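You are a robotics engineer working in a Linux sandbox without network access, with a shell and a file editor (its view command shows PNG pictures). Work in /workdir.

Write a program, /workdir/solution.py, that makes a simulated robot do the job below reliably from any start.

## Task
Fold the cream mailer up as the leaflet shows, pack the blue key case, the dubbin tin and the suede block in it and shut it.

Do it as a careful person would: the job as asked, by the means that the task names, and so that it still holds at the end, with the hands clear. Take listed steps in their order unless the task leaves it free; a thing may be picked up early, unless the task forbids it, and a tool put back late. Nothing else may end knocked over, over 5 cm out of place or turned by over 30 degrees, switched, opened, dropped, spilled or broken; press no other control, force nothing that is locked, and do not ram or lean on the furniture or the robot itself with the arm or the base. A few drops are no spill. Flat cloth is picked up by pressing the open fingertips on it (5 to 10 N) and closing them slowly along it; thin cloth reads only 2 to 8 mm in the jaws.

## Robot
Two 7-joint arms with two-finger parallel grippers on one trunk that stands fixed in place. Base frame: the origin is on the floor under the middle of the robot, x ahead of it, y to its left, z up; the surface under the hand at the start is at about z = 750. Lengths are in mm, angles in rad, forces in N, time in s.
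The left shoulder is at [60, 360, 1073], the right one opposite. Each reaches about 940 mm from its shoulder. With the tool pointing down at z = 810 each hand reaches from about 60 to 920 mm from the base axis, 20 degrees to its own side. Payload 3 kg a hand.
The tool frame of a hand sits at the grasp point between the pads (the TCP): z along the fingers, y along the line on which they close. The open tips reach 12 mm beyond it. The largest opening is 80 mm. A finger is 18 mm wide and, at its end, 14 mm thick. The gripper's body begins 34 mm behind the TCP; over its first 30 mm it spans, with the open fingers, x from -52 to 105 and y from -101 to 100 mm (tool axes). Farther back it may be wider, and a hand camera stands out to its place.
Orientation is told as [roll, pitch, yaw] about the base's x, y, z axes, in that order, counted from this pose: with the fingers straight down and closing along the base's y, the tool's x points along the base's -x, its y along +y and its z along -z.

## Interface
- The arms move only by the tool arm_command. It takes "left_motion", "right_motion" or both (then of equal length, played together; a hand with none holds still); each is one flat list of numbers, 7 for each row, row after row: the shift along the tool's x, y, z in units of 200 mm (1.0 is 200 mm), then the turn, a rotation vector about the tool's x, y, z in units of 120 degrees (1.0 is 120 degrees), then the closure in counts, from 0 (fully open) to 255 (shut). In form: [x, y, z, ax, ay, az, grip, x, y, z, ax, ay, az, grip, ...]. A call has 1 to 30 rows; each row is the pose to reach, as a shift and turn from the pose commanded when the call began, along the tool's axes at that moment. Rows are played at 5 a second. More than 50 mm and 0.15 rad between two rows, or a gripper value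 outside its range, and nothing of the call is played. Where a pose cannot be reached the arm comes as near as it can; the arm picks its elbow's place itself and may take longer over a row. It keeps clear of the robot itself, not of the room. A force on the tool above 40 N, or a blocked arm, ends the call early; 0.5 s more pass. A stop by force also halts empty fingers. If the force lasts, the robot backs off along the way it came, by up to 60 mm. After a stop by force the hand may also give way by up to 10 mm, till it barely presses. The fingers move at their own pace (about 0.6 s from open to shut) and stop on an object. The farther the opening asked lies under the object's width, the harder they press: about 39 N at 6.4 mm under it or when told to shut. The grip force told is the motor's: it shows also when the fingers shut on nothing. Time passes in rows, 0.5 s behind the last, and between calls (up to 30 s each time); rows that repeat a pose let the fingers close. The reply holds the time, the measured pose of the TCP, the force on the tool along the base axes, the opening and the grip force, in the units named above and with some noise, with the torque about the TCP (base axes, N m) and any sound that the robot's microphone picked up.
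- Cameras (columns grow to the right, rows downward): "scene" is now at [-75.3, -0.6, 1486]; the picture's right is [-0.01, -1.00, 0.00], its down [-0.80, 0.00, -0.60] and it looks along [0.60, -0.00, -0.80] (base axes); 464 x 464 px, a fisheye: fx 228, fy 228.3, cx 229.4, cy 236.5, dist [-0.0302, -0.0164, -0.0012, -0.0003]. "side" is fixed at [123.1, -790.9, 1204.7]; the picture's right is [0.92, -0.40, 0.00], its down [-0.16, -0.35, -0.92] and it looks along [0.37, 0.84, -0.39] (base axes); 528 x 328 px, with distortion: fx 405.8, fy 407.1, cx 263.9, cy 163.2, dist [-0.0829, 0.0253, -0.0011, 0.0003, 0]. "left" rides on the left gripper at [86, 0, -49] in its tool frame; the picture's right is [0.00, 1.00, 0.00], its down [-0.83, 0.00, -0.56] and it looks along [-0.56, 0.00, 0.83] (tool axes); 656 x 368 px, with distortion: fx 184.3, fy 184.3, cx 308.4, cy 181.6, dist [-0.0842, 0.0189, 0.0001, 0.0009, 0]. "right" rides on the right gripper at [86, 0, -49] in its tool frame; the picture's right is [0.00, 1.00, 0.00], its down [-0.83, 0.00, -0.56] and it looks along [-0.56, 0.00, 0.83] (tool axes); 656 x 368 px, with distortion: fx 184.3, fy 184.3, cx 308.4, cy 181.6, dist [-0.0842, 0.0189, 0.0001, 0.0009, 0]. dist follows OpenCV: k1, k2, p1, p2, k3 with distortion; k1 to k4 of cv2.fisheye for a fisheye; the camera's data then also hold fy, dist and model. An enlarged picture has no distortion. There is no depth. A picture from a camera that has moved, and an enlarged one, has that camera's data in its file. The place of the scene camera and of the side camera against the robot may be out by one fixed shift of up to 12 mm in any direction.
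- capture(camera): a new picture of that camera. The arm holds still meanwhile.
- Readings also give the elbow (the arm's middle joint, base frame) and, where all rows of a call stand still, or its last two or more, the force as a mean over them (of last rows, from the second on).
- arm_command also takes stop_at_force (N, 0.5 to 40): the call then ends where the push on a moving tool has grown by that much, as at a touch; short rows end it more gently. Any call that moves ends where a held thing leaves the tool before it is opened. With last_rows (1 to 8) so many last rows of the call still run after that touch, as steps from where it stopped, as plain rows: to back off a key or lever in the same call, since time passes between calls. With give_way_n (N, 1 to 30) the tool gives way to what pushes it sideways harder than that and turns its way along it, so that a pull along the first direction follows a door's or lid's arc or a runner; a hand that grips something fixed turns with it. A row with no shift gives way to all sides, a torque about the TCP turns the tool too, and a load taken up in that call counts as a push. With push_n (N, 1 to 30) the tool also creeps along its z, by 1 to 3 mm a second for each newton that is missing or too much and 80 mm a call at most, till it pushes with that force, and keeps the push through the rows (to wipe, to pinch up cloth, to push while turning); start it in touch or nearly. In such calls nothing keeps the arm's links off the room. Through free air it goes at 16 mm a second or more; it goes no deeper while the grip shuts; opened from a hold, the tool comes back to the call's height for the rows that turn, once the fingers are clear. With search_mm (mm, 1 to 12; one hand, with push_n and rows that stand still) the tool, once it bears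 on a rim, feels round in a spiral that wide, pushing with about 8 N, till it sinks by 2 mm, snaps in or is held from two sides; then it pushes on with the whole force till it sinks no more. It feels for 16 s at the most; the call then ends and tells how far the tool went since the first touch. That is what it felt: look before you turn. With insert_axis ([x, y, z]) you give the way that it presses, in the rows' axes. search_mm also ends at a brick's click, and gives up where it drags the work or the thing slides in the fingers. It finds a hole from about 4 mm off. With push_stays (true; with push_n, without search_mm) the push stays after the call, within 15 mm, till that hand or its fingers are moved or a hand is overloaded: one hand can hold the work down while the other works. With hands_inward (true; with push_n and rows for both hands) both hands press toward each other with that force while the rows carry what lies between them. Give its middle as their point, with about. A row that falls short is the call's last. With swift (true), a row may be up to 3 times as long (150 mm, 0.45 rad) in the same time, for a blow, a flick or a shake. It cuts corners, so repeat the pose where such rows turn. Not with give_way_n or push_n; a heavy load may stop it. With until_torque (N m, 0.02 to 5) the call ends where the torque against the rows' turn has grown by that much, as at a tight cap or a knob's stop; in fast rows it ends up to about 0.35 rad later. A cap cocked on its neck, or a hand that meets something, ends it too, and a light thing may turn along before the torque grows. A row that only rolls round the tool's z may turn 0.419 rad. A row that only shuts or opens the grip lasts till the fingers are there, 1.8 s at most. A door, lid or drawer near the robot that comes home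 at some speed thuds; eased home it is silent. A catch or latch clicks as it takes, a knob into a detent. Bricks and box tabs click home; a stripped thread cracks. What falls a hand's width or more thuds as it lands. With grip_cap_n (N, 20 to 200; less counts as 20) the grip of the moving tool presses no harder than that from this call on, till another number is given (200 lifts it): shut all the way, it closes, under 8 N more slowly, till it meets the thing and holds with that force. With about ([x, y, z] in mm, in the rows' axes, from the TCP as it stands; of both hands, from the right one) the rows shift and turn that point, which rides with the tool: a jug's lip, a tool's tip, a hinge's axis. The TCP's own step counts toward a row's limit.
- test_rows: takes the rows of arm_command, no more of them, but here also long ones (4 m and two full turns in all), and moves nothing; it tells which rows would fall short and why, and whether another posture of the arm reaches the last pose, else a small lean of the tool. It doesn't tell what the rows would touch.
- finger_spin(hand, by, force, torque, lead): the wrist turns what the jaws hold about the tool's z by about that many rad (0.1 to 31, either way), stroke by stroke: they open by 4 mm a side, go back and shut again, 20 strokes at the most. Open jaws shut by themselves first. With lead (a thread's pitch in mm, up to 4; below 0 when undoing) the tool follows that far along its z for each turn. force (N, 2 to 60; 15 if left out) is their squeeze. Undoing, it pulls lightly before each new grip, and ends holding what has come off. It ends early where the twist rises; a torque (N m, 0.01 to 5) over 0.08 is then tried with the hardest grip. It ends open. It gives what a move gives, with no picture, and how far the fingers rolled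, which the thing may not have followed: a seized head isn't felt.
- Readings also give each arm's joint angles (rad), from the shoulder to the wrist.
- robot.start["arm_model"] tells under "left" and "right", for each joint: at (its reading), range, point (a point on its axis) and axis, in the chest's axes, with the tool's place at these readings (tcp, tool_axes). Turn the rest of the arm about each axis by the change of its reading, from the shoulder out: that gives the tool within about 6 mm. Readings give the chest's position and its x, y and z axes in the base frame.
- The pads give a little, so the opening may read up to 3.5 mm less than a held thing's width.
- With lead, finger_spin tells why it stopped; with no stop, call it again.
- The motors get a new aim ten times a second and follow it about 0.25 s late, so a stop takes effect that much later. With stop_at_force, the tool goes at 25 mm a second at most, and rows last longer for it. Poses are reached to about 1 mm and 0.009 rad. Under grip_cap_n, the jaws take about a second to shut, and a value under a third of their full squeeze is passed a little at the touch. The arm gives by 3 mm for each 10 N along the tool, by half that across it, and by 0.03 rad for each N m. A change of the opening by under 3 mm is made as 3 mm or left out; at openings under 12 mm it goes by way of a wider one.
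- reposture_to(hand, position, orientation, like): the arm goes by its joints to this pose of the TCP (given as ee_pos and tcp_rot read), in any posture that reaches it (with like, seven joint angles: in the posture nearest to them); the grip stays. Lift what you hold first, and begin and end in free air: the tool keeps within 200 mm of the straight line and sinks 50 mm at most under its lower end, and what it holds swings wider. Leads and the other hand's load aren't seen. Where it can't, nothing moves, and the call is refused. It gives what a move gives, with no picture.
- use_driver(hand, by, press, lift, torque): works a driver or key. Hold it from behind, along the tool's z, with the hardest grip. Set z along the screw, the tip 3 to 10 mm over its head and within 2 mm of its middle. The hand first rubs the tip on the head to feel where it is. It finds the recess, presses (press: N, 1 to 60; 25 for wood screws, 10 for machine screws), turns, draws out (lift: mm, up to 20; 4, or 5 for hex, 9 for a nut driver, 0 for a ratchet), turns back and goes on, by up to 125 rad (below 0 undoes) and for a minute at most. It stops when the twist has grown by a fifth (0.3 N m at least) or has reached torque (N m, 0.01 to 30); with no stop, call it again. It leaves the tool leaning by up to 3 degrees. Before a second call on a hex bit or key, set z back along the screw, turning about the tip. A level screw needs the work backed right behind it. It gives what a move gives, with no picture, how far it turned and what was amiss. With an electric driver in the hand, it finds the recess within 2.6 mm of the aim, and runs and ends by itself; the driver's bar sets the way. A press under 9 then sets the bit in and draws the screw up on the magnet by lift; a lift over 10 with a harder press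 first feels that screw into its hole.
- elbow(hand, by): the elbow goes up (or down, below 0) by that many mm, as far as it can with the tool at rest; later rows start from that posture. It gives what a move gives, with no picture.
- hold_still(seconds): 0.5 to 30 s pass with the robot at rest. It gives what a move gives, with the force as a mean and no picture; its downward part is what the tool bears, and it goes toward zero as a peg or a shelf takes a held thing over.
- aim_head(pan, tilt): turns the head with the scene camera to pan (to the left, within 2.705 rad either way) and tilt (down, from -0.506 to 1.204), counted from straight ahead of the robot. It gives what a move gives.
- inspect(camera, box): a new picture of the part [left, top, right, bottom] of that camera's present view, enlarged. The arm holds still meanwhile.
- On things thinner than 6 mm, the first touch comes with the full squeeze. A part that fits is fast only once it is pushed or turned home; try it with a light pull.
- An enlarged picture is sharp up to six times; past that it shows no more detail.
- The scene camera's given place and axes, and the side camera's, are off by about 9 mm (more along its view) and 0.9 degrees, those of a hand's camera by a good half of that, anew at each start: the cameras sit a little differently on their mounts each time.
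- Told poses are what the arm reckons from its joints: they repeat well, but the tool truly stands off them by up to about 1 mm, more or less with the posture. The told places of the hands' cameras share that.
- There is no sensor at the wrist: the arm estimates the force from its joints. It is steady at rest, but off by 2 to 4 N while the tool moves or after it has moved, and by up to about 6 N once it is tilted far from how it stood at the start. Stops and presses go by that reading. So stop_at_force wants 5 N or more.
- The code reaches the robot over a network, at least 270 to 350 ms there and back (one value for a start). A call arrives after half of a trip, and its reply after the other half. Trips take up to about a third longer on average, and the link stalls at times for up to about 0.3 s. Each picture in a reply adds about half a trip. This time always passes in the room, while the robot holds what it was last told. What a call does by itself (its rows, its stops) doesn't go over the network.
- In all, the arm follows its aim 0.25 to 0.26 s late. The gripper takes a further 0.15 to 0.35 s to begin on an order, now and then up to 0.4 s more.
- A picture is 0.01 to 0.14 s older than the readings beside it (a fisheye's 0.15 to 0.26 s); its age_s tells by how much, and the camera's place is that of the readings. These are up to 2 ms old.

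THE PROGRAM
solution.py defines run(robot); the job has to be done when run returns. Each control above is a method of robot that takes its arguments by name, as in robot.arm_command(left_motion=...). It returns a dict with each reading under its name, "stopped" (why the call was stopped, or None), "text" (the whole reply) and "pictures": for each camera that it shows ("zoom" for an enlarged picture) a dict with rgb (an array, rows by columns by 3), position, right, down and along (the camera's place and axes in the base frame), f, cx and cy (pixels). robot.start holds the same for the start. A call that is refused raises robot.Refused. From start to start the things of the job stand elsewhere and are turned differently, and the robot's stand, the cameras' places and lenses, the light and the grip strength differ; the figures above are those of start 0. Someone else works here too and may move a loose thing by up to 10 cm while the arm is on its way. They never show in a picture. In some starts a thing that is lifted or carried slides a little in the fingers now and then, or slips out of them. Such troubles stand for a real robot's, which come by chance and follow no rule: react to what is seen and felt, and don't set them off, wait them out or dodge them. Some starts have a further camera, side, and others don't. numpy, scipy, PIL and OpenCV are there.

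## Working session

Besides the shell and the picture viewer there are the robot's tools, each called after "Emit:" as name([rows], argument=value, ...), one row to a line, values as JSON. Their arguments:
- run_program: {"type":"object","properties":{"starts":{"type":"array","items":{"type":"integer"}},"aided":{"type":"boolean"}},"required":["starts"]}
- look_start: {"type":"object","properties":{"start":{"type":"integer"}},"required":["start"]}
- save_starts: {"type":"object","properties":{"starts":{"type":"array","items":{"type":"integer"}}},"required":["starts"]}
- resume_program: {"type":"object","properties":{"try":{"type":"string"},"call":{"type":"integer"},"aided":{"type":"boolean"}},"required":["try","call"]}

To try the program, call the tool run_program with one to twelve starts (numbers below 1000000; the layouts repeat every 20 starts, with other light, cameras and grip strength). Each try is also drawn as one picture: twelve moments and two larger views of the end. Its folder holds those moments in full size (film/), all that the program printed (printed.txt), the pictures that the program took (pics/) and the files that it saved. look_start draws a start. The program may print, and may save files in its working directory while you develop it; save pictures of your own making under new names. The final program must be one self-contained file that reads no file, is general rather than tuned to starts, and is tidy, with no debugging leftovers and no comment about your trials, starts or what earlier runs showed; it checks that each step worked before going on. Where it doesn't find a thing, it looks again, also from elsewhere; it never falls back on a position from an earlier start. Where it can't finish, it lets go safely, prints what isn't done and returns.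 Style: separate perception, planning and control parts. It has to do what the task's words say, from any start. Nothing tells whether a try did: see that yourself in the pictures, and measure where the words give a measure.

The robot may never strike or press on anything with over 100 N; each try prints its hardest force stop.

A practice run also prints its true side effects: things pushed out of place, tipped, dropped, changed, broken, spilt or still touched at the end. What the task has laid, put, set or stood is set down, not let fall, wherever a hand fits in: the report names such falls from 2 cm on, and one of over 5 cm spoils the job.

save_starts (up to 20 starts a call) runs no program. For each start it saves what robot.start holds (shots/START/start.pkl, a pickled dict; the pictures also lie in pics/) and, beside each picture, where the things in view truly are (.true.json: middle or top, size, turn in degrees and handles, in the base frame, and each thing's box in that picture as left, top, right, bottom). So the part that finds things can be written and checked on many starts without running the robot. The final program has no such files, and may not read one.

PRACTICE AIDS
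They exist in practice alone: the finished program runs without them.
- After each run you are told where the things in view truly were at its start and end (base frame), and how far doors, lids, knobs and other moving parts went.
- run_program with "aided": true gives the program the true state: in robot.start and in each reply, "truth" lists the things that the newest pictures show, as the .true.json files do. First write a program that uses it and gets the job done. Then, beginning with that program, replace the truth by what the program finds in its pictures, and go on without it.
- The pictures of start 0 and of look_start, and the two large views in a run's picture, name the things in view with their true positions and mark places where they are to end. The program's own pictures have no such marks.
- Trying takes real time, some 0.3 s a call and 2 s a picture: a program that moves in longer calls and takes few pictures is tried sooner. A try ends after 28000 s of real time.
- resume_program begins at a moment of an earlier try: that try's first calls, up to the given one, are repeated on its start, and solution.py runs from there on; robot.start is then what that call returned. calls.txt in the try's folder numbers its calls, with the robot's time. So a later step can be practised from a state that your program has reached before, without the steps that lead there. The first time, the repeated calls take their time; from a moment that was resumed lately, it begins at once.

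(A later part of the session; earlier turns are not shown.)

```bash
cd /workdir; ls runs/044_start17 | head -20 | tr '\n' ' '; du -sh runs/044*; stat -c '%y %n' runs/044*/log.txt runs/044*/solution.py; cut -c1-170 runs/044_start17/log.txt | tail -32; tail -14 runs/044_start0/log.txt | cut -c1-330
```

```text
011_calib.pkl 014_thing.pkl 016_thing.pkl 018_thing.pkl 020_thing.pkl 030_look.pkl 032_thing.pkl 037_thing.pkl 041_look.pkl 048_look.pkl 055_look.pkl 061_look.pkl 065_look.pkl 071_look.pkl 076_look.pkl 088_look.pkl 092_look.pkl 100_look.pkl 108_look.pkl 116_look.pkl 24M	runs/044_start0
43M	runs/044_start1
47M	runs/044_start14
67M	runs/044_start17
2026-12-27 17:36:56.308742249 +0000 runs/044_start0/log.txt
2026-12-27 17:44:07.952757126 +0000 runs/044_start1/log.txt
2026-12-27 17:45:52.740760737 +0000 runs/044_start14/log.txt
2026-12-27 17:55:53.972781458 +0000 runs/044_start17/log.txt
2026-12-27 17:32:37.328733324 +0000 runs/044_start0/solution.py
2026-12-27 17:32:37.541662852 +0000 runs/044_start1/solution.py
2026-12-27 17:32:37.709443748 +0000 runs/044_start14/solution.py
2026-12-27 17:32:37.436191745 +0000 runs/044_start17/solution.py
#318 658s pick_up:1201 R(281.9 155.8 5.0)(-1 1 3) w27.5 | (0 0 1) y0 t0 L=-1 T=20 lT=90 rI=88 rO=89 rT=90 rb=89 rf=89 
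#319 663s put_in:1465 R(-0.2 -0.5 23.6)(-1 1 1) w27.5 | (0 0 1) y0 t0 B=89 F=90 lI=89 lO=89 lT=90 lb=89 lf=89 rI=88 rO=89 rT=90 rf=89 
#320 668s put_in:1468 R(260.5 -30.5 135.3)(-2 1 1) w79.9 | (0 0 1) y0 t0 L=-1 T=20 lO=89 lT=90 rI=88 rO=89 rT=90 rb=89 rf=89 
#321 671s stand_by:1159 R(189.8 -30.3 279.8)(-2 0 -1) w79.9 | (0 0 1) y0 t0 L=-1 T=20 lI=89 lO=89 lT=90 lf=89 rO=89 rT=90 rf=89 
   look 0.1s at (451.7 3.3 -90.0) B=89 F=90 T=20 lI=89 lO=89 lT=90 lb=89 lf=89 rI=88 rO=89 rT=90 rb=89 rf=89
   suede block at (450 3 -180) z11 tilt 0 
== STEP 8 shut the lid (call 327)
#328 681s hold_front:1366 L(-60.0 -56.2 37.1)(-1 -1 -0) w3.0 | (-1 0 1) y0 t0 B=89 F=90 L=-1 lI=89 lO=89 lT=90 lb=89 lf=89 rI=88 rf=89 
#329 688s turn_wing:1481 R(154.0 90.9 124.2)(-3 3 -2) w0.0 | (-1 0 1) y0 t0 B=89 F=90 lI=89 lO=89 lT=90 lb=89 lf=89 rT=90 rb=89 
#330 689s turn_wing:1481 R(123.9 91.5 123.5)(-0 1 -1) w0.0 | (-1 0 2) y0 t0 B=89 F=90 lI=89 lO=89 lT=90 lb=89 lf=89 rO=89 rT=90 rb=89 
#331 694s turn_wing:1482 R(56.8 58.0 124.9)(-0 3 -1) w5.4 | (-4 1 2) y1 t0 F=90 T=20 lI=89 lO=89 lT=89 lb=89 lf=89 rT=90 rW=172 rb=89 !! stopped in row 19 (right hand): t
#332 697s shut:1488 L(-110.5 -56.8 124.2)(-1 -0 -1) w49.7 | (-5 4 2) y-1 t0 B=90 T=20 lT=89 lf=89 rI=88 rO=89 rT=90 rW=172 rb=89 
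#333 704s turn_wing:1481 L(-156.3 91.1 123.6)(-2 -0 -1) w0.0 | (-7 5 2) y-2 t0 B=90 T=20 lT=89 lb=89 rI=88 rO=89 rT=90 rW=172 rb=89 
#334 705s turn_wing:1481 L(-125.7 91.2 123.2)(-1 -0 0) w0.0 | (-7 5 2) y-2 t0 B=90 T=20 lT=89 lb=89 rI=88 rO=89 rT=90 rW=172 rb=89 
#335 710s turn_wing:1482 L(-64.6 58.9 124.2)(-15 -2 2) w3.8 | (22 -6 2) y9 t0 B=89 L=-1 T=20 lT=89 lW=33 lb=89 rI=88 rO=89 rT=90 rW=172 rb=89 
#336 713s shut:1490 L(-187.3 41.9 124.0)(-2 0 0) w42.1 | (-1 7 2) y-4 t0 B=89 T=20 lT=89 lW=14 rI=88 rO=89 rT=90 rW=172 rb=89 rf=89 
#337 720s shut:1492 L(-49.4 75.8 265.5)(0 0 -0) w0.0 | (-1 7 2) y-4 t0 B=89 F=90 T=20 lW=14 rI=88 rO=89 rT=90 rW=172 rb=89 rf=89 
#338 722s shut:1492 L(-32.6 79.5 201.5)(-1 0 -0) w0.0 | (-1 7 2) y-4 t0 B=89 F=90 T=20 lW=14 rI=88 rO=89 rT=90 rW=172 rb=89 rf=89 
#339 725s shut:1493 L(-31.8 53.5 152.4)(-3 -2 7) w25.9 | (2 2 2) y-1 t1 B=89 T=129 lT=89 lW=14 rI=88 rO=89 rT=90 rW=172 rb=89 rf=89 
#340 727s shut:1494 L(-31.9 50.4 158.7)(-1 0 3) w27.0 | (1 4 1) y-1 t0 B=89 T=112 lT=89 lW=14 rI=88 rO=89 rT=90 rW=172 rb=89 rf=89 
#341 730s shut:1495 R(186.5 41.9 124.8)(-4 3 -1) w41.6 | (0 2 2) y-2 t0 B=89 T=111 lT=89 lW=14 lb=89 rI=88 rO=89 rT=90 rW=103 rb=89 
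#342 733s shut:1497 L(-31.3 -35.7 83.4)(-3 -4 1) w27.0 | (1 5 1) y0 t0 B=91 F=90 L=70 T=108 lI=84 lO=89 lT=94 lW=-12 lb=89 lf=89 rW=103 
#343 735s shut:1498 L(-30.0 -25.8 47.0)(-0 -3 4) w79.7 | (2 28 1) y-2 t0 B=91 F=89 L=88 T=90 lI=84 lO=89 lT=94 lW=-25 lb=89 lf=89 rW=103 
#344 737s shut:1499 L(-32.2 -25.7 162.8)(-1 -1 -1) w79.4 | (2 28 2) y-2 t0 F=89 L=73 T=101 lT=94 lW=-15 rI=89 rO=89 rT=90 rW=103 rb=89 rf=89 
#345 741s shut:1500 R(220.1 -30.6 150.7)(-1 3 -0) w79.4 | (2 28 2) y-2 t0 F=89 L=73 T=101 lI=84 lO=89 lT=94 lW=-15 lb=89 lf=89 rT=90 rW=103 
#346 744s stand_by:1159 L(-191.6 -31.1 279.8)(-1 -0 -2) w79.4 R(189.9 -30.7 280.3)(-1 2 0) w79.4 | (2 28 2) y-2 t0 lI=84 lO=89 lT=94 lW=-15 lf=89 rI=89 rO=89 rT=90 rW=103
   look 0.1s at (480.0 0.7 -92.0) B=91 F=89 L=73 T=101 lI=84 lO=89 lT=94 lW=-15 lb=89 lf=89 rI=89 rO=89 rT=90 rW=103 rb=89 rf=89
FAILED Failed('the lid stands open')
#351 749s back_off:1055 L(-191.8 -66.3 286.0)(-1 -0 -1) w79.4 | (-0 -0 2) y0 t0 L=73 lO=89 lT=94 lW=-15 lf=89 rI=89 rO=89 rT=90 rW=103 rb=89 rf=89 
#352 751s back_off:1055 L(-227.0 -67.5 416.4)(-1 1 -1) w79.4 | (-0 -0 2) y0 t0 B=90 F=89 L=73 T=101 lW=-15 rI=89 rO=89 rT=90 rW=103 rb=89 rf=89 
#353 752s back_off:1055 R(188.9 -52.5 285.6)(-2 2 0) w79.4 | (-0 -0 2) y0 t0 B=90 F=89 L=73 T=101 lW=-15 rI=89 rO=89 rT=90 rW=103 rb=89 rf=89 
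#354 754s back_off:1055 R(223.9 -52.2 416.5)(-1 0 0) w79.4 | (-0 -0 2) y0 t0 L=73 lI=84 lO=89 lT=94 lW=-15 lf=89 rI=89 rO=89 rT=90 rW=103 rf=89 
#64 137s front_hand:1247 L(-15.1 -65.3 149.5)(-1 -1 -2) w79.8 | (0 0 2) y-0 t0 F=59 
   look 0.0s at (426.0 36.0 -110.8) F=59
#68 142s draw:1277 L(-35.5 -57.0 33.1)(0 1 1) w2.6 | (0 0 1) y-0 t0 F=89 
#69 146s draw:1279 L(64.5 -166.5 33.1)(-3 2 5) w2.6 | (78 -101 2) y21 t0 F=89 
#70 149s draw:1283 L(-34.5 -57.4 131.9)(0 0 -1) w64.2 | (1 4 2) y0 t0 F=59 
   look 0.0s at (307.8 -1.0 -90.3) F=59
#74 154s stand_by:1159 L(-189.6 -29.2 280.6)(-1 3 -4) w80.0 R(190.3 -29.3 279.3)(3 -0 -3) w79.9 | (-0 0 2) y0 t0 F=59 
   look 0.1s at (307.9 -1.1 -90.3) F=59
#79 159s hold_flat:1291 L(-194.2 -15.6 199.8)(-0 1 -2) w70.0 | (-0 0 2) y0 t0 F=59 left hand out of reach, approached as far as the arm can: row 3 (row 3: joint 2, 4 at its end (1 is at the shoulder); short by 24.0 mm and 0.017 rad) 
FAILED Blocked('a pose was out of reach')
#80 160s back_off:1055 L(-194.1 -16.0 206.1)(2 1 -4) w80.0 | (-0 0 2) y0 t0 F=59 
#81 162s back_off:1055 L(-225.6 -15.5 339.6)(1 1 -2) w80.0 | (-0 0 2) y0 t0 F=59 
#82 164s back_off:1055 R(190.5 -29.2 285.5)(1 -0 -2) w79.9 | (-0 0 2) y0 t0 F=59 
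#83 166s back_off:1055 R(225.2 -29.4 415.9)(2 -0 -1) w79.9 | (-0 0 2) y0 t0 F=59 
```

```bash
cd /workdir; sed -n '/STEP 2/,/STEP 5/p' runs/044_start17/log.txt | cut -c1-150 | sed 's/ t0//' | head -120
```

```text
== STEP 2 stand the front wall up (call 37)
#38 69s front_hand:1247 R(13.9 -66.0 151.0)(0 2 0) w79.9 | (-0 0 1) y-0  
   look 0.0s at (402.8 2.6 -90.8) 
#42 76s lever:1256 R(-34.6 -75.6 1.7)(5 -4 24) w79.9 | (-0 1 1) y-0  
#43 82s lever:1259 R(-34.8 -75.5 1.7)(4 -3 22) w79.4 | (-0 2 1) y-0  
#44 85s lever:1261 R(-35.3 -69.5 19.5)(4 0 20) w67.8 | (-0 0 1) y-0 F=8 
#45 88s lever:1262 R(15.7 -66.2 149.9)(-0 3 1) w77.8 | (-0 1 2) y-0 F=8 
   look 0.0s at (403.8 2.6 -90.8) F=8
#49 96s lever:1256 R(-35.3 -75.0 1.7)(4 -2 21) w77.5 | (-0 3 1) y-0 F=8 
#50 102s lever:1259 R(-35.4 -74.6 1.7)(4 -2 21) w77.0 | (-0 3 1) y-0 F=8 
#51 105s lever:1261 R(-35.5 -65.8 25.5)(4 5 19) w66.4 | (-0 3 1) y-0 F=53 
#52 108s lever:1262 R(15.2 -66.5 149.5)(-0 1 -1) w78.3 | (-0 3 2) y-0 F=23 
   look 0.0s at (407.4 2.6 -90.9) F=23
#56 117s hook:1302 R(-35.2 -55.8 19.4)(2 1 9) w2.7 | (-0 2 1) y-0 F=89 
#57 122s hook:1303 R(-34.6 -63.4 75.1)(-1 1 1) w39.7 | (-0 5 2) y-0 F=59 
#58 124s hook:1304 R(14.2 -66.3 150.5)(-1 1 0) w79.7 | (-0 5 2) y-0 F=58 
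   look 0.0s at (411.8 3.4 -91.2) F=58
#62 128s front_hand:1247 R(15.5 -66.8 149.8)(1 2 1) w79.7 | (0 0 2) y0 F=58 
   look 0.0s at (411.8 3.4 -91.2) F=58
#66 133s draw:1277 R(33.8 -55.6 33.6)(-2 2 7) w2.7 | (-1 1 1) y0 F=89 
#67 135s draw:1279 R(40.4 -117.1 33.5)(1 3 6) w2.7 | (6 -61 1) y1 F=89 
#68 139s draw:1283 R(35.1 -56.3 130.9)(-1 1 -2) w63.7 | (1 7 2) y0 F=59 
   look 0.0s at (355.8 -0.8 -90.0) F=59
#72 144s stand_by:1159 L(-190.1 -30.9 279.3)(-1 1 0) w79.9 R(189.9 -30.4 280.8)(-1 1 -1) w79.7 | (0 0 2) y0 F=59 
   look 0.1s at (355.9 -0.7 -90.0) F=59
#77 150s hold_flat:1291 L(-201.7 0.2 5.8)(-0 -4 24) w70.2 | (0 0 2) y-0 F=59 
#78 153s crease:1314 L(-201.7 0.2 5.8)(0 -4 23) w70.2 R(-34.4 -77.9 89.7)(-2 2 -0) w30.5 | (0 0 2) y-0 F=59 
#79 157s crease:1315 L(-201.7 0.3 5.8)(0 -4 24) w70.2 R(-35.7 -10.9 43.4)(-1 0 3) w30.8 | (0 0 1) y-0 F=127 
#80 158s crease:1316 L(-201.7 0.3 5.8)(-0 -4 24) w70.2 R(-35.6 -4.9 38.5)(-1 -1 2) w31.1 | (0 0 1) y-0 F=135 
#81 160s crease:1316 L(-201.7 0.3 5.8)(-0 -3 24) w70.2 R(-35.6 -2.3 35.9)(-1 -2 8) w31.3 | (0 0 1) y-0 F=139 lf=-5 rf=-5 
#82 161s crease:1316 L(-201.7 0.3 5.8)(-0 -3 23) w70.2 R(-35.7 0.1 33.0)(1 -4 12) w31.9 | (0 0 1) y-0 F=143 lf=-12 rf=-12 
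#83 163s crease:1316 L(-201.7 0.3 5.8)(-0 -3 23) w70.2 R(-35.5 2.2 30.3)(2 -6 18) w32.1 | (0 0 1) y-0 F=146 lf=-21 rf=-21 
#84 165s crease:1317 L(-201.7 0.4 5.8)(-0 -4 24) w70.2 R(-35.0 -63.3 109.6)(-1 3 -1) w30.5 | (0 0 2) y-0 F=82 lf=-7 rf=-7 
#85 168s stand_by:1159 L(-201.7 0.4 5.8)(-0 -4 23) w70.2 R(190.0 -30.0 279.6)(-1 2 -0) w79.9 | (0 0 2) y-0 F=82 lf=-7 rf=-7 
   look 0.0s at (356.3 -0.8 -89.9) F=82 lf=-7 rf=-7
== STEP 3 stand the back wall up (call 88)
#89 174s swing:1327 L(-201.8 0.2 5.8)(-0 -4 24) w70.2 R(29.9 237.2 149.8)(-2 2 -1) w79.9 | (0 -0 2) y-0 F=82 lf=-7 
   look 0.0s at (356.2 -0.7 -90.0) F=82 lf=-7 rf=-7
#93 181s lever:1256 L(-201.7 0.1 5.8)(-1 -3 23) w70.2 R(-19.4 245.6 2.7)(4 1 18) w72.6 | (0 -0 2) y0 lf=-7 
#94 182s lever:1258 L(-201.7 0.1 5.8)(-1 -3 23) w70.2 R(-19.4 245.7 2.5)(4 0 22) w72.6 | (0 -0 2) y0 lf=-7 
#95 188s lever:1259 L(-201.7 0.1 5.8)(-1 -3 23) w70.2 R(-19.4 245.4 2.5)(4 0 22) w72.1 | (0 -0 2) y0 lf=-7 
#96 191s lever:1261 L(-201.7 0.4 5.8)(-1 -2 22) w70.2 R(-21.3 239.2 18.9)(2 -2 21) w61.6 | (0 2 2) y0 lf=-7 
#97 194s lever:1262 L(-201.6 0.7 5.9)(-0 -3 23) w70.2 R(30.3 237.0 151.2)(-0 1 -1) w78.3 | (0 2 2) y0 F=82 lf=-7 
   look 0.0s at (357.5 -0.7 -90.0) F=82 lf=-7 rf=-7
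#101 201s lever:1256 L(-201.5 -0.8 5.9)(-1 -2 23) w70.2 R(-19.4 245.1 2.4)(5 2 17) w72.9 | (0 -1 2) y0 lf=-7 
#102 202s lever:1258 L(-201.5 -0.8 5.9)(-1 -2 22) w70.2 R(-19.4 245.1 2.1)(7 1 21) w73.2 | (0 -1 2) y0 lf=-7 
#103 209s lever:1259 L(-201.6 -0.8 5.9)(-1 -2 22) w70.2 R(-19.7 245.0 2.3)(3 3 21) w72.6 | (0 -1 2) y0 lf=-7 
#104 211s lever:1261 L(-201.5 -0.6 5.9)(-1 -2 22) w70.2 R(-20.6 240.1 18.9)(0 -3 22) w64.8 | (0 0 2) y0 lf=-7 
#105 214s lever:1262 L(-201.5 -0.7 5.9)(-1 -2 23) w70.2 R(29.4 237.3 149.0)(-0 2 -0) w77.8 | (0 0 2) y0 F=82 lf=-7 
   look 0.0s at (357.8 -0.7 -90.0) F=82 lf=-7 rf=-7
#109 221s lever:1256 L(-201.5 -1.0 5.9)(-1 -2 22) w70.2 R(-18.4 245.4 2.9)(6 -0 15) w72.1 | (0 -1 2) y0 T=1 lf=-7 
#110 222s lever:1258 L(-201.5 -1.0 5.9)(-1 -2 23) w70.2 R(-18.5 245.5 2.5)(7 -1 21) w72.4 | (0 -1 2) y0 T=1 lf=-7 
#111 229s lever:1259 L(-201.5 -1.0 5.9)(-1 -2 23) w70.2 R(-18.5 245.4 2.4)(4 -1 20) w71.8 | (0 -1 2) y0 T=1 lf=-7 
#112 232s lever:1261 L(-201.4 -0.8 5.9)(-0 -1 22) w69.9 R(-19.9 239.9 18.5)(1 -1 20) w60.5 | (0 1 2) y1 T=3 lf=-7 
#113 234s lever:1262 L(-201.5 -0.9 5.9)(-0 -3 22) w69.9 R(30.5 237.1 151.1)(0 -0 1) w77.8 | (0 0 2) y0 F=82 T=3 lf=-7 
   look 0.0s at (357.8 -0.7 -90.0) F=82 T=3 lf=-7 rf=-7
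#117 242s lever:1256 L(-201.5 -0.9 5.9)(-1 -2 22) w69.9 R(-19.2 245.0 2.6)(6 3 18) w72.9 | (0 0 2) y0 T=4 lf=-7 
#118 243s lever:1258 L(-201.5 -0.9 5.9)(-1 -2 22) w69.9 R(-19.2 245.0 2.3)(6 2 21) w72.9 | (0 0 2) y0 T=4 lf=-7 
#119 249s lever:1259 L(-201.5 -0.9 5.9)(-1 -2 22) w69.9 R(-19.4 245.0 2.3)(5 0 22) w72.4 | (0 0 2) y0 T=4 lf=-7 
#120 252s lever:1261 L(-201.5 -1.1 5.9)(-1 -2 22) w69.9 R(-19.5 239.4 24.2)(3 6 23) w58.3 | (0 -1 2) y0 T=48 lf=-7 
#121 255s lever:1262 L(-201.6 -1.2 5.9)(-2 -3 23) w69.9 R(29.6 236.8 149.2)(-1 1 0) w78.0 | (0 -2 2) y0 F=82 T=20 lf=-7 
   look 0.0s at (356.8 -0.7 -90.0) F=82 T=20 lf=-7 rf=-7
#125 265s swing:1331 L(-201.6 -0.2 5.9)(-1 -3 24) w69.9 R(-39.6 -44.3 189.5)(1 3 2) w43.5 | (0 -1 2) y0 B=105 F=82 L=9 T=25 lf=-7 
#126 268s swing:1331 L(-201.6 -0.1 5.9)(-1 -3 23) w69.9 R(-40.1 -64.7 156.7)(2 3 2) w0.0 | (0 -1 2) y0 B=121 F=82 L=7 T=23 lf=-7 
#127 271s swing:1332 L(-201.6 0.2 5.9)(-1 -2 23) w69.9 R(19.5 34.4 39.7)(-1 3 2) w0.0 | (0 1 1) y0 B=130 F=82 lf=-7 
#128 273s swing:1333 L(-201.6 0.1 5.9)(-1 -2 23) w69.9 R(20.3 30.9 36.0)(0 4 5) w0.0 | (0 1 1) y0 B=136 F=82 lb=-1 lf=-7 rb=-1 
#129 274s swing:1333 L(-201.6 0.1 5.9)(-1 -2 23) w69.9 R(20.2 28.1 33.1)(-0 5 9) w0.0 | (0 1 1) y0 B=139 F=82 lb=-6 lf=-7 rb=-6 
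#130 276s swing:1333 L(-201.6 0.1 5.9)(-1 -2 23) w69.9 R(20.3 25.6 30.1)(1 6 11) w0.0 | (0 1 1) y0 B=143 F=82 lb=-14 lf=-7 rb=-14 
#131 278s swing:1333 L(-201.6 0.1 5.9)(-1 -2 23) w69.9 R(20.5 23.9 27.7)(3 6 15) w0.0 | (0 1 1) y0 B=146 F=82 lb=-21 lf=-7 rb=-21 
#132 282s swing:1334 L(-201.6 0.1 5.9)(-2 -2 23) w69.9 R(210.0 150.4 201.2)(-0 2 -1) w0.0 | (0 1 2) y0 B=82 F=82 T=21 lb=-7 lf=-7 rb=-7 
#133 284s stand_by:1159 L(-201.6 0.1 5.9)(-1 -2 23) w69.9 R(189.0 -29.8 281.0)(-1 4 -1) w79.9 | (0 1 2) y0 B=82 F=82 T=21 lb=-7 lf=-7 
   look 0.0s at (357.6 -0.5 -89.7) B=82 F=82 T=21 lb=-7 lf=-7 rb=-7 rf=-7
#137 288s leave_flat:1294 L(-202.3 -0.4 119.5)(0 -0 -2) w69.9 | (0 -1 2) y-0 B=82 F=82 T=21 lb=-7 lf=-7 
#138 290s stand_by:1159 L(-190.4 -30.4 279.4)(-2 -0 -1) w79.9 | (0 -1 2) y-0 T=21 lb=-7 lf=-7 rb=-7 rf=-7 
#139 293s work_alone:1240 L(-430.2 25.0 268.0)(-1 -1 0) w79.9 | (0 -1 2) y-0 B=82 F=82 T=21 rb=-7 rf=-7 
#140 295s front_hand:1247 R(16.1 -65.8 149.5)(1 2 0) w79.9 | (0 -1 2) y-0 B=82 F=82 T=21 lf=-7 rb=-7 rf=-7 
   look 0.0s at (357.4 -0.6 -89.8) B=82 F=82 T=21 lb=-7 lf=-7 rb=-7 rf=-7
#144 301s draw:1277 R(34.6 -57.5 31.2)(1 2 0) w2.7 | (0 -1 2) y-0 B=79 F=90 lf=-7 rb=-7 rf=-7 
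#145 303s draw:1279 R(34.7 32.0 31.2)(-2 1 1) w2.7 | (-0 89 2) y-0 B=79 F=90 lf=-7 rb=-7 rf=-7 
#146 306s draw:1283 R(35.7 -56.9 130.7)(0 2 0) w63.7 | (-0 -0 1) y0 B=78 F=82 T=21 lf=-7 rb=-7 rf=-7 
   look 0.0s at (445.7 -0.5 -89.8) B=78 F=82 T=21 lb=-7 lf=-7 rb=-7 rf=-7
== STEP 4 turn the ears in (call 149)
#150 311s stand_by:1159 L(-189.5 -29.4 279.8)(-1 1 -1) w79.9 R(190.1 -30.4 280.0)(-1 0 -2) w79.7 | (-0 0 1) y-0 T=21 lb=-7 lf=-7 rb=-7 rf=-7 
   look 0.1s at (446.0 0.0 -90.0) B=78 F=82 T=21 lb=-7 lf=-7 rb=-7 rf=-7
#155 318s hold_flat:1291 L(-202.7 0.5 6.1)(-0 -3 17) w70.2 | (0 0 1) y0 B=78 F=82 T=21 lb=-6 lf=-7 
#156 321s sweep:1354 L(-202.7 0.5 6.1)(0 -3 17) w70.2 R(146.1 39.1 21.1)(-1 1 -1) w75.6 | (0 0 2) y0 lb=-6 lf=-7 rb=-6 rf=-7 
#157 327s sweep:1355 L(-202.7 0.6 6.1)(-0 -2 16) w70.2 R(16.5 35.7 38.1)(-1 1 0) w75.6 | (-0 -1 2) y0 B=67 F=70 lb=-6 lf=-7 rb=151 
#158 330s sweep:1356 L(-202.7 0.7 6.1)(1 -2 17) w70.2 R(121.9 -41.3 117.0)(-1 1 0) w75.6 | (-0 -1 2) y0 lb=-6 lf=-7 rb=80 rf=-8 right hand out of r
#159 332s back_off:1055 L(-202.7 0.7 6.1)(-0 -2 17) w70.2 R(122.5 -41.2 122.1)(-0 1 1) w79.7 | (-0 -1 2) y0 lb=-6 lf=-7 rb=80 rf=-8 
#160 333s back_off:1055 L(-202.7 0.7 6.1)(-0 -2 17) w70.2 R(122.5 -41.2 122.1)(-0 1 1) w79.7 | (-0 -1 2) y0 lb=-6 lf=-7 rb=80 rf=-8 right hand out 
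   look 0.1s at (445.0 -0.3 -90.0) B=67 F=70 T=21 lb=-6 lf=-7 rb=80 rf=-8
#165 339s sweep:1354 L(-202.9 1.8 6.1)(1 -2 17) w70.2 R(130.1 -84.0 17.3)(-3 1 1) w0.0 | (-0 0 2) y0 F=70 lb=-6 lf=-7 rb=79 rf=-7 
#166 343s sweep:1355 L(-203.0 2.1 6.0)(0 -1 17) w70.2 R(65.3 -39.2 25.4)(0 3 0) w0.0 | (-0 2 2) y0 B=67 F=77 lb=-6 lf=-7 rb=79 rf=165 
#167 346s sweep:1356 L(-203.0 2.0 6.0)(-0 -1 17) w70.2 R(200.1 -40.4 139.3)(1 1 0) w0.0 | (-0 2 2) y0 lb=-6 lf=-7 rb=79 rf=86 
#168 349s stand_by:1159 L(-203.0 2.0 6.0)(-0 -1 17) w70.2 R(191.3 -30.7 279.9)(-1 2 -0) w79.7 | (-0 2 2) y0 B=67 F=75 T=21 lb=-6 lf=-7 
   look 0.0s at (446.6 -0.3 -89.7) B=67 F=75 T=21 lb=-6 lf=-7 rb=79 rf=86
#172 353s leave_flat:1294 L(-203.7 0.4 119.3)(-2 1 -2) w69.9 | (-0 0 1) y-0 B=67 F=75 T=21 lb=-6 lf=-7 
#173 355s stand_by:1159 L(-190.5 -30.1 280.5)(-1 0 0) w79.9 | (-0 0 1) y-0 T=21 lb=-6 lf=-7 rb=79 rf=86 
#174 359s hold_flat:1291 R(201.2 0.5 6.0)(-1 -4 18) w69.9 | (-0 0 2) y-0 B=67 F=75 T=21 rb=79 rf=86 
#175 362s sweep:1354 L(-146.8 45.2 18.0)(-0 1 -0) w75.9 R(201.2 0.5 6.0)(-2 -3 17) w69.9 | (-0 0 2) y-0 lb=-6 lf=-7 rb=79 rf=86 
#176 368s sweep:1355 L(-17.7 36.6 38.1)(-2 -0 -1) w75.9 R(201.3 0.6 6.0)(-2 -3 18) w69.9 | (-0 0 1) y-0 B=67 F=71 lb=150 rb=79 rf=86 
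#177 372s sweep:1356 L(-151.0 -49.6 130.0)(-0 -1 -1) w75.9 R(201.3 0.7 6.0)(-1 -4 18) w69.9 | (-0 0 2) y-0 lb=79 lf=-8 rb=79 rf=86 
#178 374s stand_by:1159 L(-190.5 -29.8 279.8)(0 -0 -0) w79.9 R(201.3 0.7 6.0)(-2 -3 18) w69.9 | (-0 0 2) y-0 B=67 F=71 T=21 rb=79 rf=86 
   look 0.0s at (446.7 -0.5 -89.8) B=67 F=71 T=21 lb=79 lf=-8 rb=79 rf=86
#182 381s sweep:1354 L(-129.0 -84.8 17.5)(0 -2 0) w0.0 R(201.6 1.1 6.0)(-1 -1 17) w69.9 | (1 2 2) y-0 F=68 lb=79 lf=-5 rb=79 rf=86 
#183 383s sweep:1355 L(-137.6 -53.3 20.1)(-1 -3 -2) w0.0 R(201.5 1.2 6.0)(-1 -1 17) w69.9 | (1 2 2) y-0 t1 F=81 lb=79 lf=17 rb=79 rf=86 left hand out 
#184 384s back_off:1055 L(-139.0 -54.2 26.2)(-3 -2 -2) w24.6 R(201.9 1.5 6.0)(-1 -1 17) w69.9 | (1 3 6) y-0 t2 F=83 lb=79 lf=19 rO=2 rb=79 rf=86 
#185 386s back_off:1055 L(-154.7 -77.0 95.8)(-0 -1 -2) w25.1 R(201.9 1.5 6.0)(-0 -0 17) w69.9 | (1 3 2) y-0 lb=79 lf=5 rb=79 rf=86 left hand out of
   look 0.1s at (449.7 -0.7 -90.0) B=67 F=83 T=21 lb=79 lf=5 rb=79 rf=86
#190 391s sweep:1354 L(-139.7 -90.3 96.4)(-1 -1 -1) w0.0 R(201.7 -0.7 6.0)(-1 -1 17) w69.9 | (0 0 2) y0 F=83 lb=79 lf=5 rb=79 rf=86 left hand out o
#191 392s back_off:1055 L(-139.2 -89.8 102.6)(-1 -1 0) w25.1 R(201.7 -0.7 6.0)(-1 -0 17) w69.9 | (0 0 2) y0 F=83 lb=79 lf=5 rb=79 rf=86 
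#192 396s back_off:1055 L(-145.9 -114.5 236.6)(-2 -2 -0) w25.1 R(201.7 -0.6 6.0)(-1 -1 18) w69.9 | (0 0 2) y0 B=67 F=83 lf=5 rb=79 rf=86 
   look 0.1s at (449.3 -0.7 -90.2) B=67 F=83 T=21 lb=79 lf=5 rb=79 rf=86
#197 402s sweep:1354 L(-129.8 -84.7 18.7)(-1 -2 -1) w0.0 R(201.7 0.4 6.0)(-0 -0 17) w69.9 | (0 -0 2) y0 F=83 lb=79 lf=5 rb=79 rf=86 
#198 406s sweep:1355 L(-65.3 -40.0 26.8)(-2 1 -0) w0.0 R(201.8 0.6 6.0)(-1 0 17) w69.9 | (0 1 2) y0 B=67 F=75 lb=79 lf=162 rb=79 rf=86 
#199 409s sweep:1356 L(-200.0 -40.4 141.1)(-1 -1 1) w0.0 R(201.8 0.6 6.0)(-1 1 16) w69.9 | (0 1 2) y0 lf=85 rb=79 rf=86 
#200 412s stand_by:1159 L(-191.2 -30.2 280.9)(-0 -1 -1) w79.7 R(201.8 0.6 6.0)(-1 1 16) w69.9 | (0 1 2) y0 B=67 F=74 T=21 rb=79 rf=86 
   look 0.0s at (450.3 -0.7 -90.2) B=67 F=74 T=21 lb=79 lf=85 rb=79 rf=86
#204 416s leave_flat:1294 R(201.3 -1.9 119.0)(-1 2 0) w69.7 | (0 -0 1) y0 B=67 F=74 T=21 rb=79 rf=86 
#205 418s stand_by:1159 R(189.3 -29.9 280.3)(-2 1 -1) w79.7 | (0 -0 1) y0 T=21 lb=79 lf=85 rb=79 rf=86 
```

```bash
cd /workdir; for s in 1 14; do sed -n '/STEP 4/,$p' runs/044_start$s/log.txt | cut -c1-150 | sed 's/ t0//' | sed -n '1,16p'; done; grep -h '!!' runs/044*/log.txt | cut -c1-260
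```

```text
== STEP 4 turn the ears in (call 155)
#156 317s stand_by:1159 L(-189.5 -29.1 280.3)(3 -3 2) w79.9 R(190.0 -30.0 279.3)(-1 -2 -0) w79.9 | (-0 0 1) y-0 L=21 T=49 lb=-4 lf=-7 rb=-5 rf=-7 
   look 0.1s at (490.0 0.0 -90.0) B=67 F=83 L=21 T=49 lb=-4 lf=-7 rb=-5 rf=-7
#161 324s hold_flat:1291 L(-204.0 1.5 5.9)(3 -7 20) w70.5 | (0 0 2) y0 B=66 F=83 L=21 T=49 lb=-4 lf=-7 
#162 326s sweep:1354 L(-204.0 1.5 5.9)(4 -7 21) w70.2 R(146.5 45.2 18.8)(-0 -2 -1) w75.9 | (0 0 2) y0 lb=-4 lf=-7 rb=-5 rf=-7 
#163 332s sweep:1355 L(-204.1 1.7 5.9)(3 -6 20) w70.2 R(16.5 36.1 38.9)(1 -2 -1) w75.9 | (0 0 1) y0 B=64 F=71 L=22 lb=-5 lf=-7 rW=-1 rb=149 
#164 336s sweep:1356 L(-204.1 1.7 5.9)(3 -6 20) w70.2 R(150.5 -49.7 129.9)(-2 -0 0) w75.9 | (0 0 2) y0 lb=-5 lf=-7 rW=-1 rb=78 rf=-8 
#165 339s stand_by:1159 L(-204.1 1.8 5.9)(3 -6 20) w70.2 R(189.8 -30.3 280.4)(-1 -2 -1) w79.9 | (0 0 2) y0 B=65 F=71 L=22 T=49 lb=-5 lf=-7 rW=-1 
   look 0.0s at (489.7 -0.0 -90.1) B=65 F=71 L=22 T=49 lb=-5 lf=-7 rb=78 rf=-8
#169 346s sweep:1354 L(-204.1 1.9 5.9)(4 -6 20) w70.2 R(131.1 -83.6 16.9)(-1 -1 1) w0.0 | (-0 0 2) y0 F=71 lb=-5 lf=-7 rb=78 rf=-8 
#170 348s sweep:1355 L(-204.3 2.1 6.0)(3 -6 20) w70.2 R(135.8 -46.5 22.0)(-1 -3 -1) w0.0 | (-0 2 3) y1 t1 F=83 lO=1 lb=-5 lf=-7 rb=78 rf=26 right hand
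#171 350s back_off:1055 L(-204.4 2.1 6.0)(3 -5 20) w70.2 R(137.3 -46.2 27.6)(2 -2 -0) w24.6 | (-0 2 7) y1 t3 F=84 lO=2 lb=-5 lf=-7 rb=78 rf=33 
#172 352s back_off:1055 L(-204.4 2.1 6.0)(3 -5 19) w70.2 R(159.6 -66.3 151.6)(0 -1 0) w25.1 | (-0 2 2) y1 lb=-5 lf=-7 rW=-1 rf=13 right hand out of
   look 0.1s at (492.0 -0.3 -89.0) B=65 F=84 L=22 T=49 lb=-5 lf=-7 rb=78 rf=13
#177 357s sweep:1354 L(-204.6 3.7 6.0)(2 -5 19) w70.2 R(130.6 -85.2 17.4)(-1 -2 -1) w0.0 | (-0 0 2) y-1 F=83 lb=-5 lf=-7 rb=78 rf=13 
#178 360s sweep:1355 L(-204.6 3.8 6.0)(0 -6 20) w70.2 R(134.7 -47.5 21.1)(-1 -1 -0) w0.0 | (-0 0 3) y0 t1 F=83 lb=-5 lf=-7 rb=78 rf=31 right hand out 
== STEP 4 turn the ears in (call 180)
#181 393s stand_by:1159 L(-190.0 -29.9 279.5)(2 2 -2) w79.4 R(190.1 -29.4 279.3)(-2 -1 -1) w79.6 | (0 -0 1) y0 T=24 lb=-6 lf=-6 rb=-6 rf=-6 
   look 0.1s at (490.0 -1.0 -90.0) B=77 F=82 T=24 lb=-6 lf=-6 rb=-6 rf=-6
#186 400s hold_flat:1291 L(-202.1 -0.5 5.7)(-1 -4 14) w69.4 | (0 0 2) y0 B=77 F=82 T=24 lb=-6 lf=-6 
#187 402s sweep:1354 L(-202.1 -0.4 5.7)(1 -4 14) w69.4 R(146.3 39.5 21.7)(-0 -1 1) w75.6 | (0 0 2) y0 lb=-6 lf=-6 rb=-6 rf=-6 
#188 408s sweep:1355 L(-202.0 -0.2 5.7)(-0 -3 14) w69.4 R(17.0 35.6 39.2)(-1 -1 0) w75.7 | (0 0 2) y0 B=67 F=70 lb=-6 lf=-6 rb=149 
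#189 412s sweep:1356 L(-202.0 -0.1 5.7)(-0 -3 14) w69.4 R(150.3 -50.3 130.6)(-1 1 -0) w75.6 | (0 0 2) y0 lb=-6 lf=-6 rb=78 rf=-7 
#190 415s stand_by:1159 L(-202.0 -0.1 5.7)(-1 -3 14) w69.4 R(190.8 -30.0 280.9)(-2 1 -1) w79.6 | (0 0 2) y0 B=67 F=70 T=24 lb=-6 lf=-6 
   look 0.0s at (489.7 -0.8 -90.1) B=67 F=70 T=24 lb=-6 lf=-6 rb=78 rf=-7
#194 422s sweep:1354 L(-201.8 0.0 5.7)(0 -3 15) w69.4 R(129.7 -85.6 16.9)(-1 -1 0) w0.0 | (0 0 2) y0 F=70 lb=-6 lf=-6 rb=78 rf=-7 
#195 424s sweep:1355 L(-201.6 0.6 5.9)(1 -1 13) w69.4 R(134.7 -47.9 21.8)(-0 -3 -2) w0.0 | (0 3 3) y0 t1 F=85 lO=1 lb=-6 lf=-6 rb=78 rf=25 right hand 
#196 426s back_off:1055 L(-201.6 0.6 5.9)(1 -2 13) w69.4 R(135.9 -48.8 27.6)(0 -2 -2) w24.5 | (0 3 7) y0 t3 F=85 lO=3 lb=-6 lf=-6 rb=78 rf=30 
#197 428s back_off:1055 L(-201.6 0.6 6.0)(1 -1 13) w69.4 R(158.6 -68.2 151.6)(-2 0 -2) w25.0 | (0 3 2) y0 lb=-6 lf=-6 rb=78 rf=12 right hand out of
   look 0.1s at (492.7 -1.0 -90.0) B=67 F=85 T=24 lb=-6 lf=-6 rb=78 rf=12
#202 434s sweep:1354 L(-201.8 -2.1 5.9)(2 -1 14) w69.4 R(130.0 -84.7 16.4)(-1 -0 0) w0.0 | (-0 -1 2) y0 F=82 lb=-6 lf=-6 rb=78 rf=12 
#203 436s sweep:1355 L(-201.8 -2.0 5.9)(1 -1 14) w69.4 R(134.8 -48.0 21.8)(-2 -2 -2) w0.0 | (0 0 3) y0 t1 F=83 lO=1 lb=-6 lf=-6 rb=78 rf=30 right hand
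#35 70s lever:1262 L(35.5 -68.9 21.7)(-1 1 5) w75.7 | (1 6 1) y0 t0 F=11 !! stopped in row 2 (left hand): the force on the tool passed its limit at 40 N (the readings
#56 119s lever:1261 R(-32.9 -75.2 13.6)(0 -3 3) w70.6 | (2 2 1) y1 t0  !! stopped in row 6 (right hand): the force on the tool passed its limit at 40 N (the reading
#275 576s put_in:1465 L(-281.2 87.5 65.6)(0 -0 -1) w1.9 | (-0 0 1) y0 t0 T=21 lI=89 lO=89 lT=90 lb=89 lf=89 rO=89 rT=90 !! stopped in row 8 (left hand): the held thing left the tool; the commanded pose is now the 
#331 694s turn_wing:1482 R(56.8 58.0 124.9)(-0 3 -1) w5.4 | (-4 1 2) y1 t0 F=90 T=20 lI=89 lO=89 lT=89 lb=89 lf=89 rT=90 rW=172 rb=89 !! stopped in row 19 (right hand): the held thing left the tool; the commanded pose is now th
```

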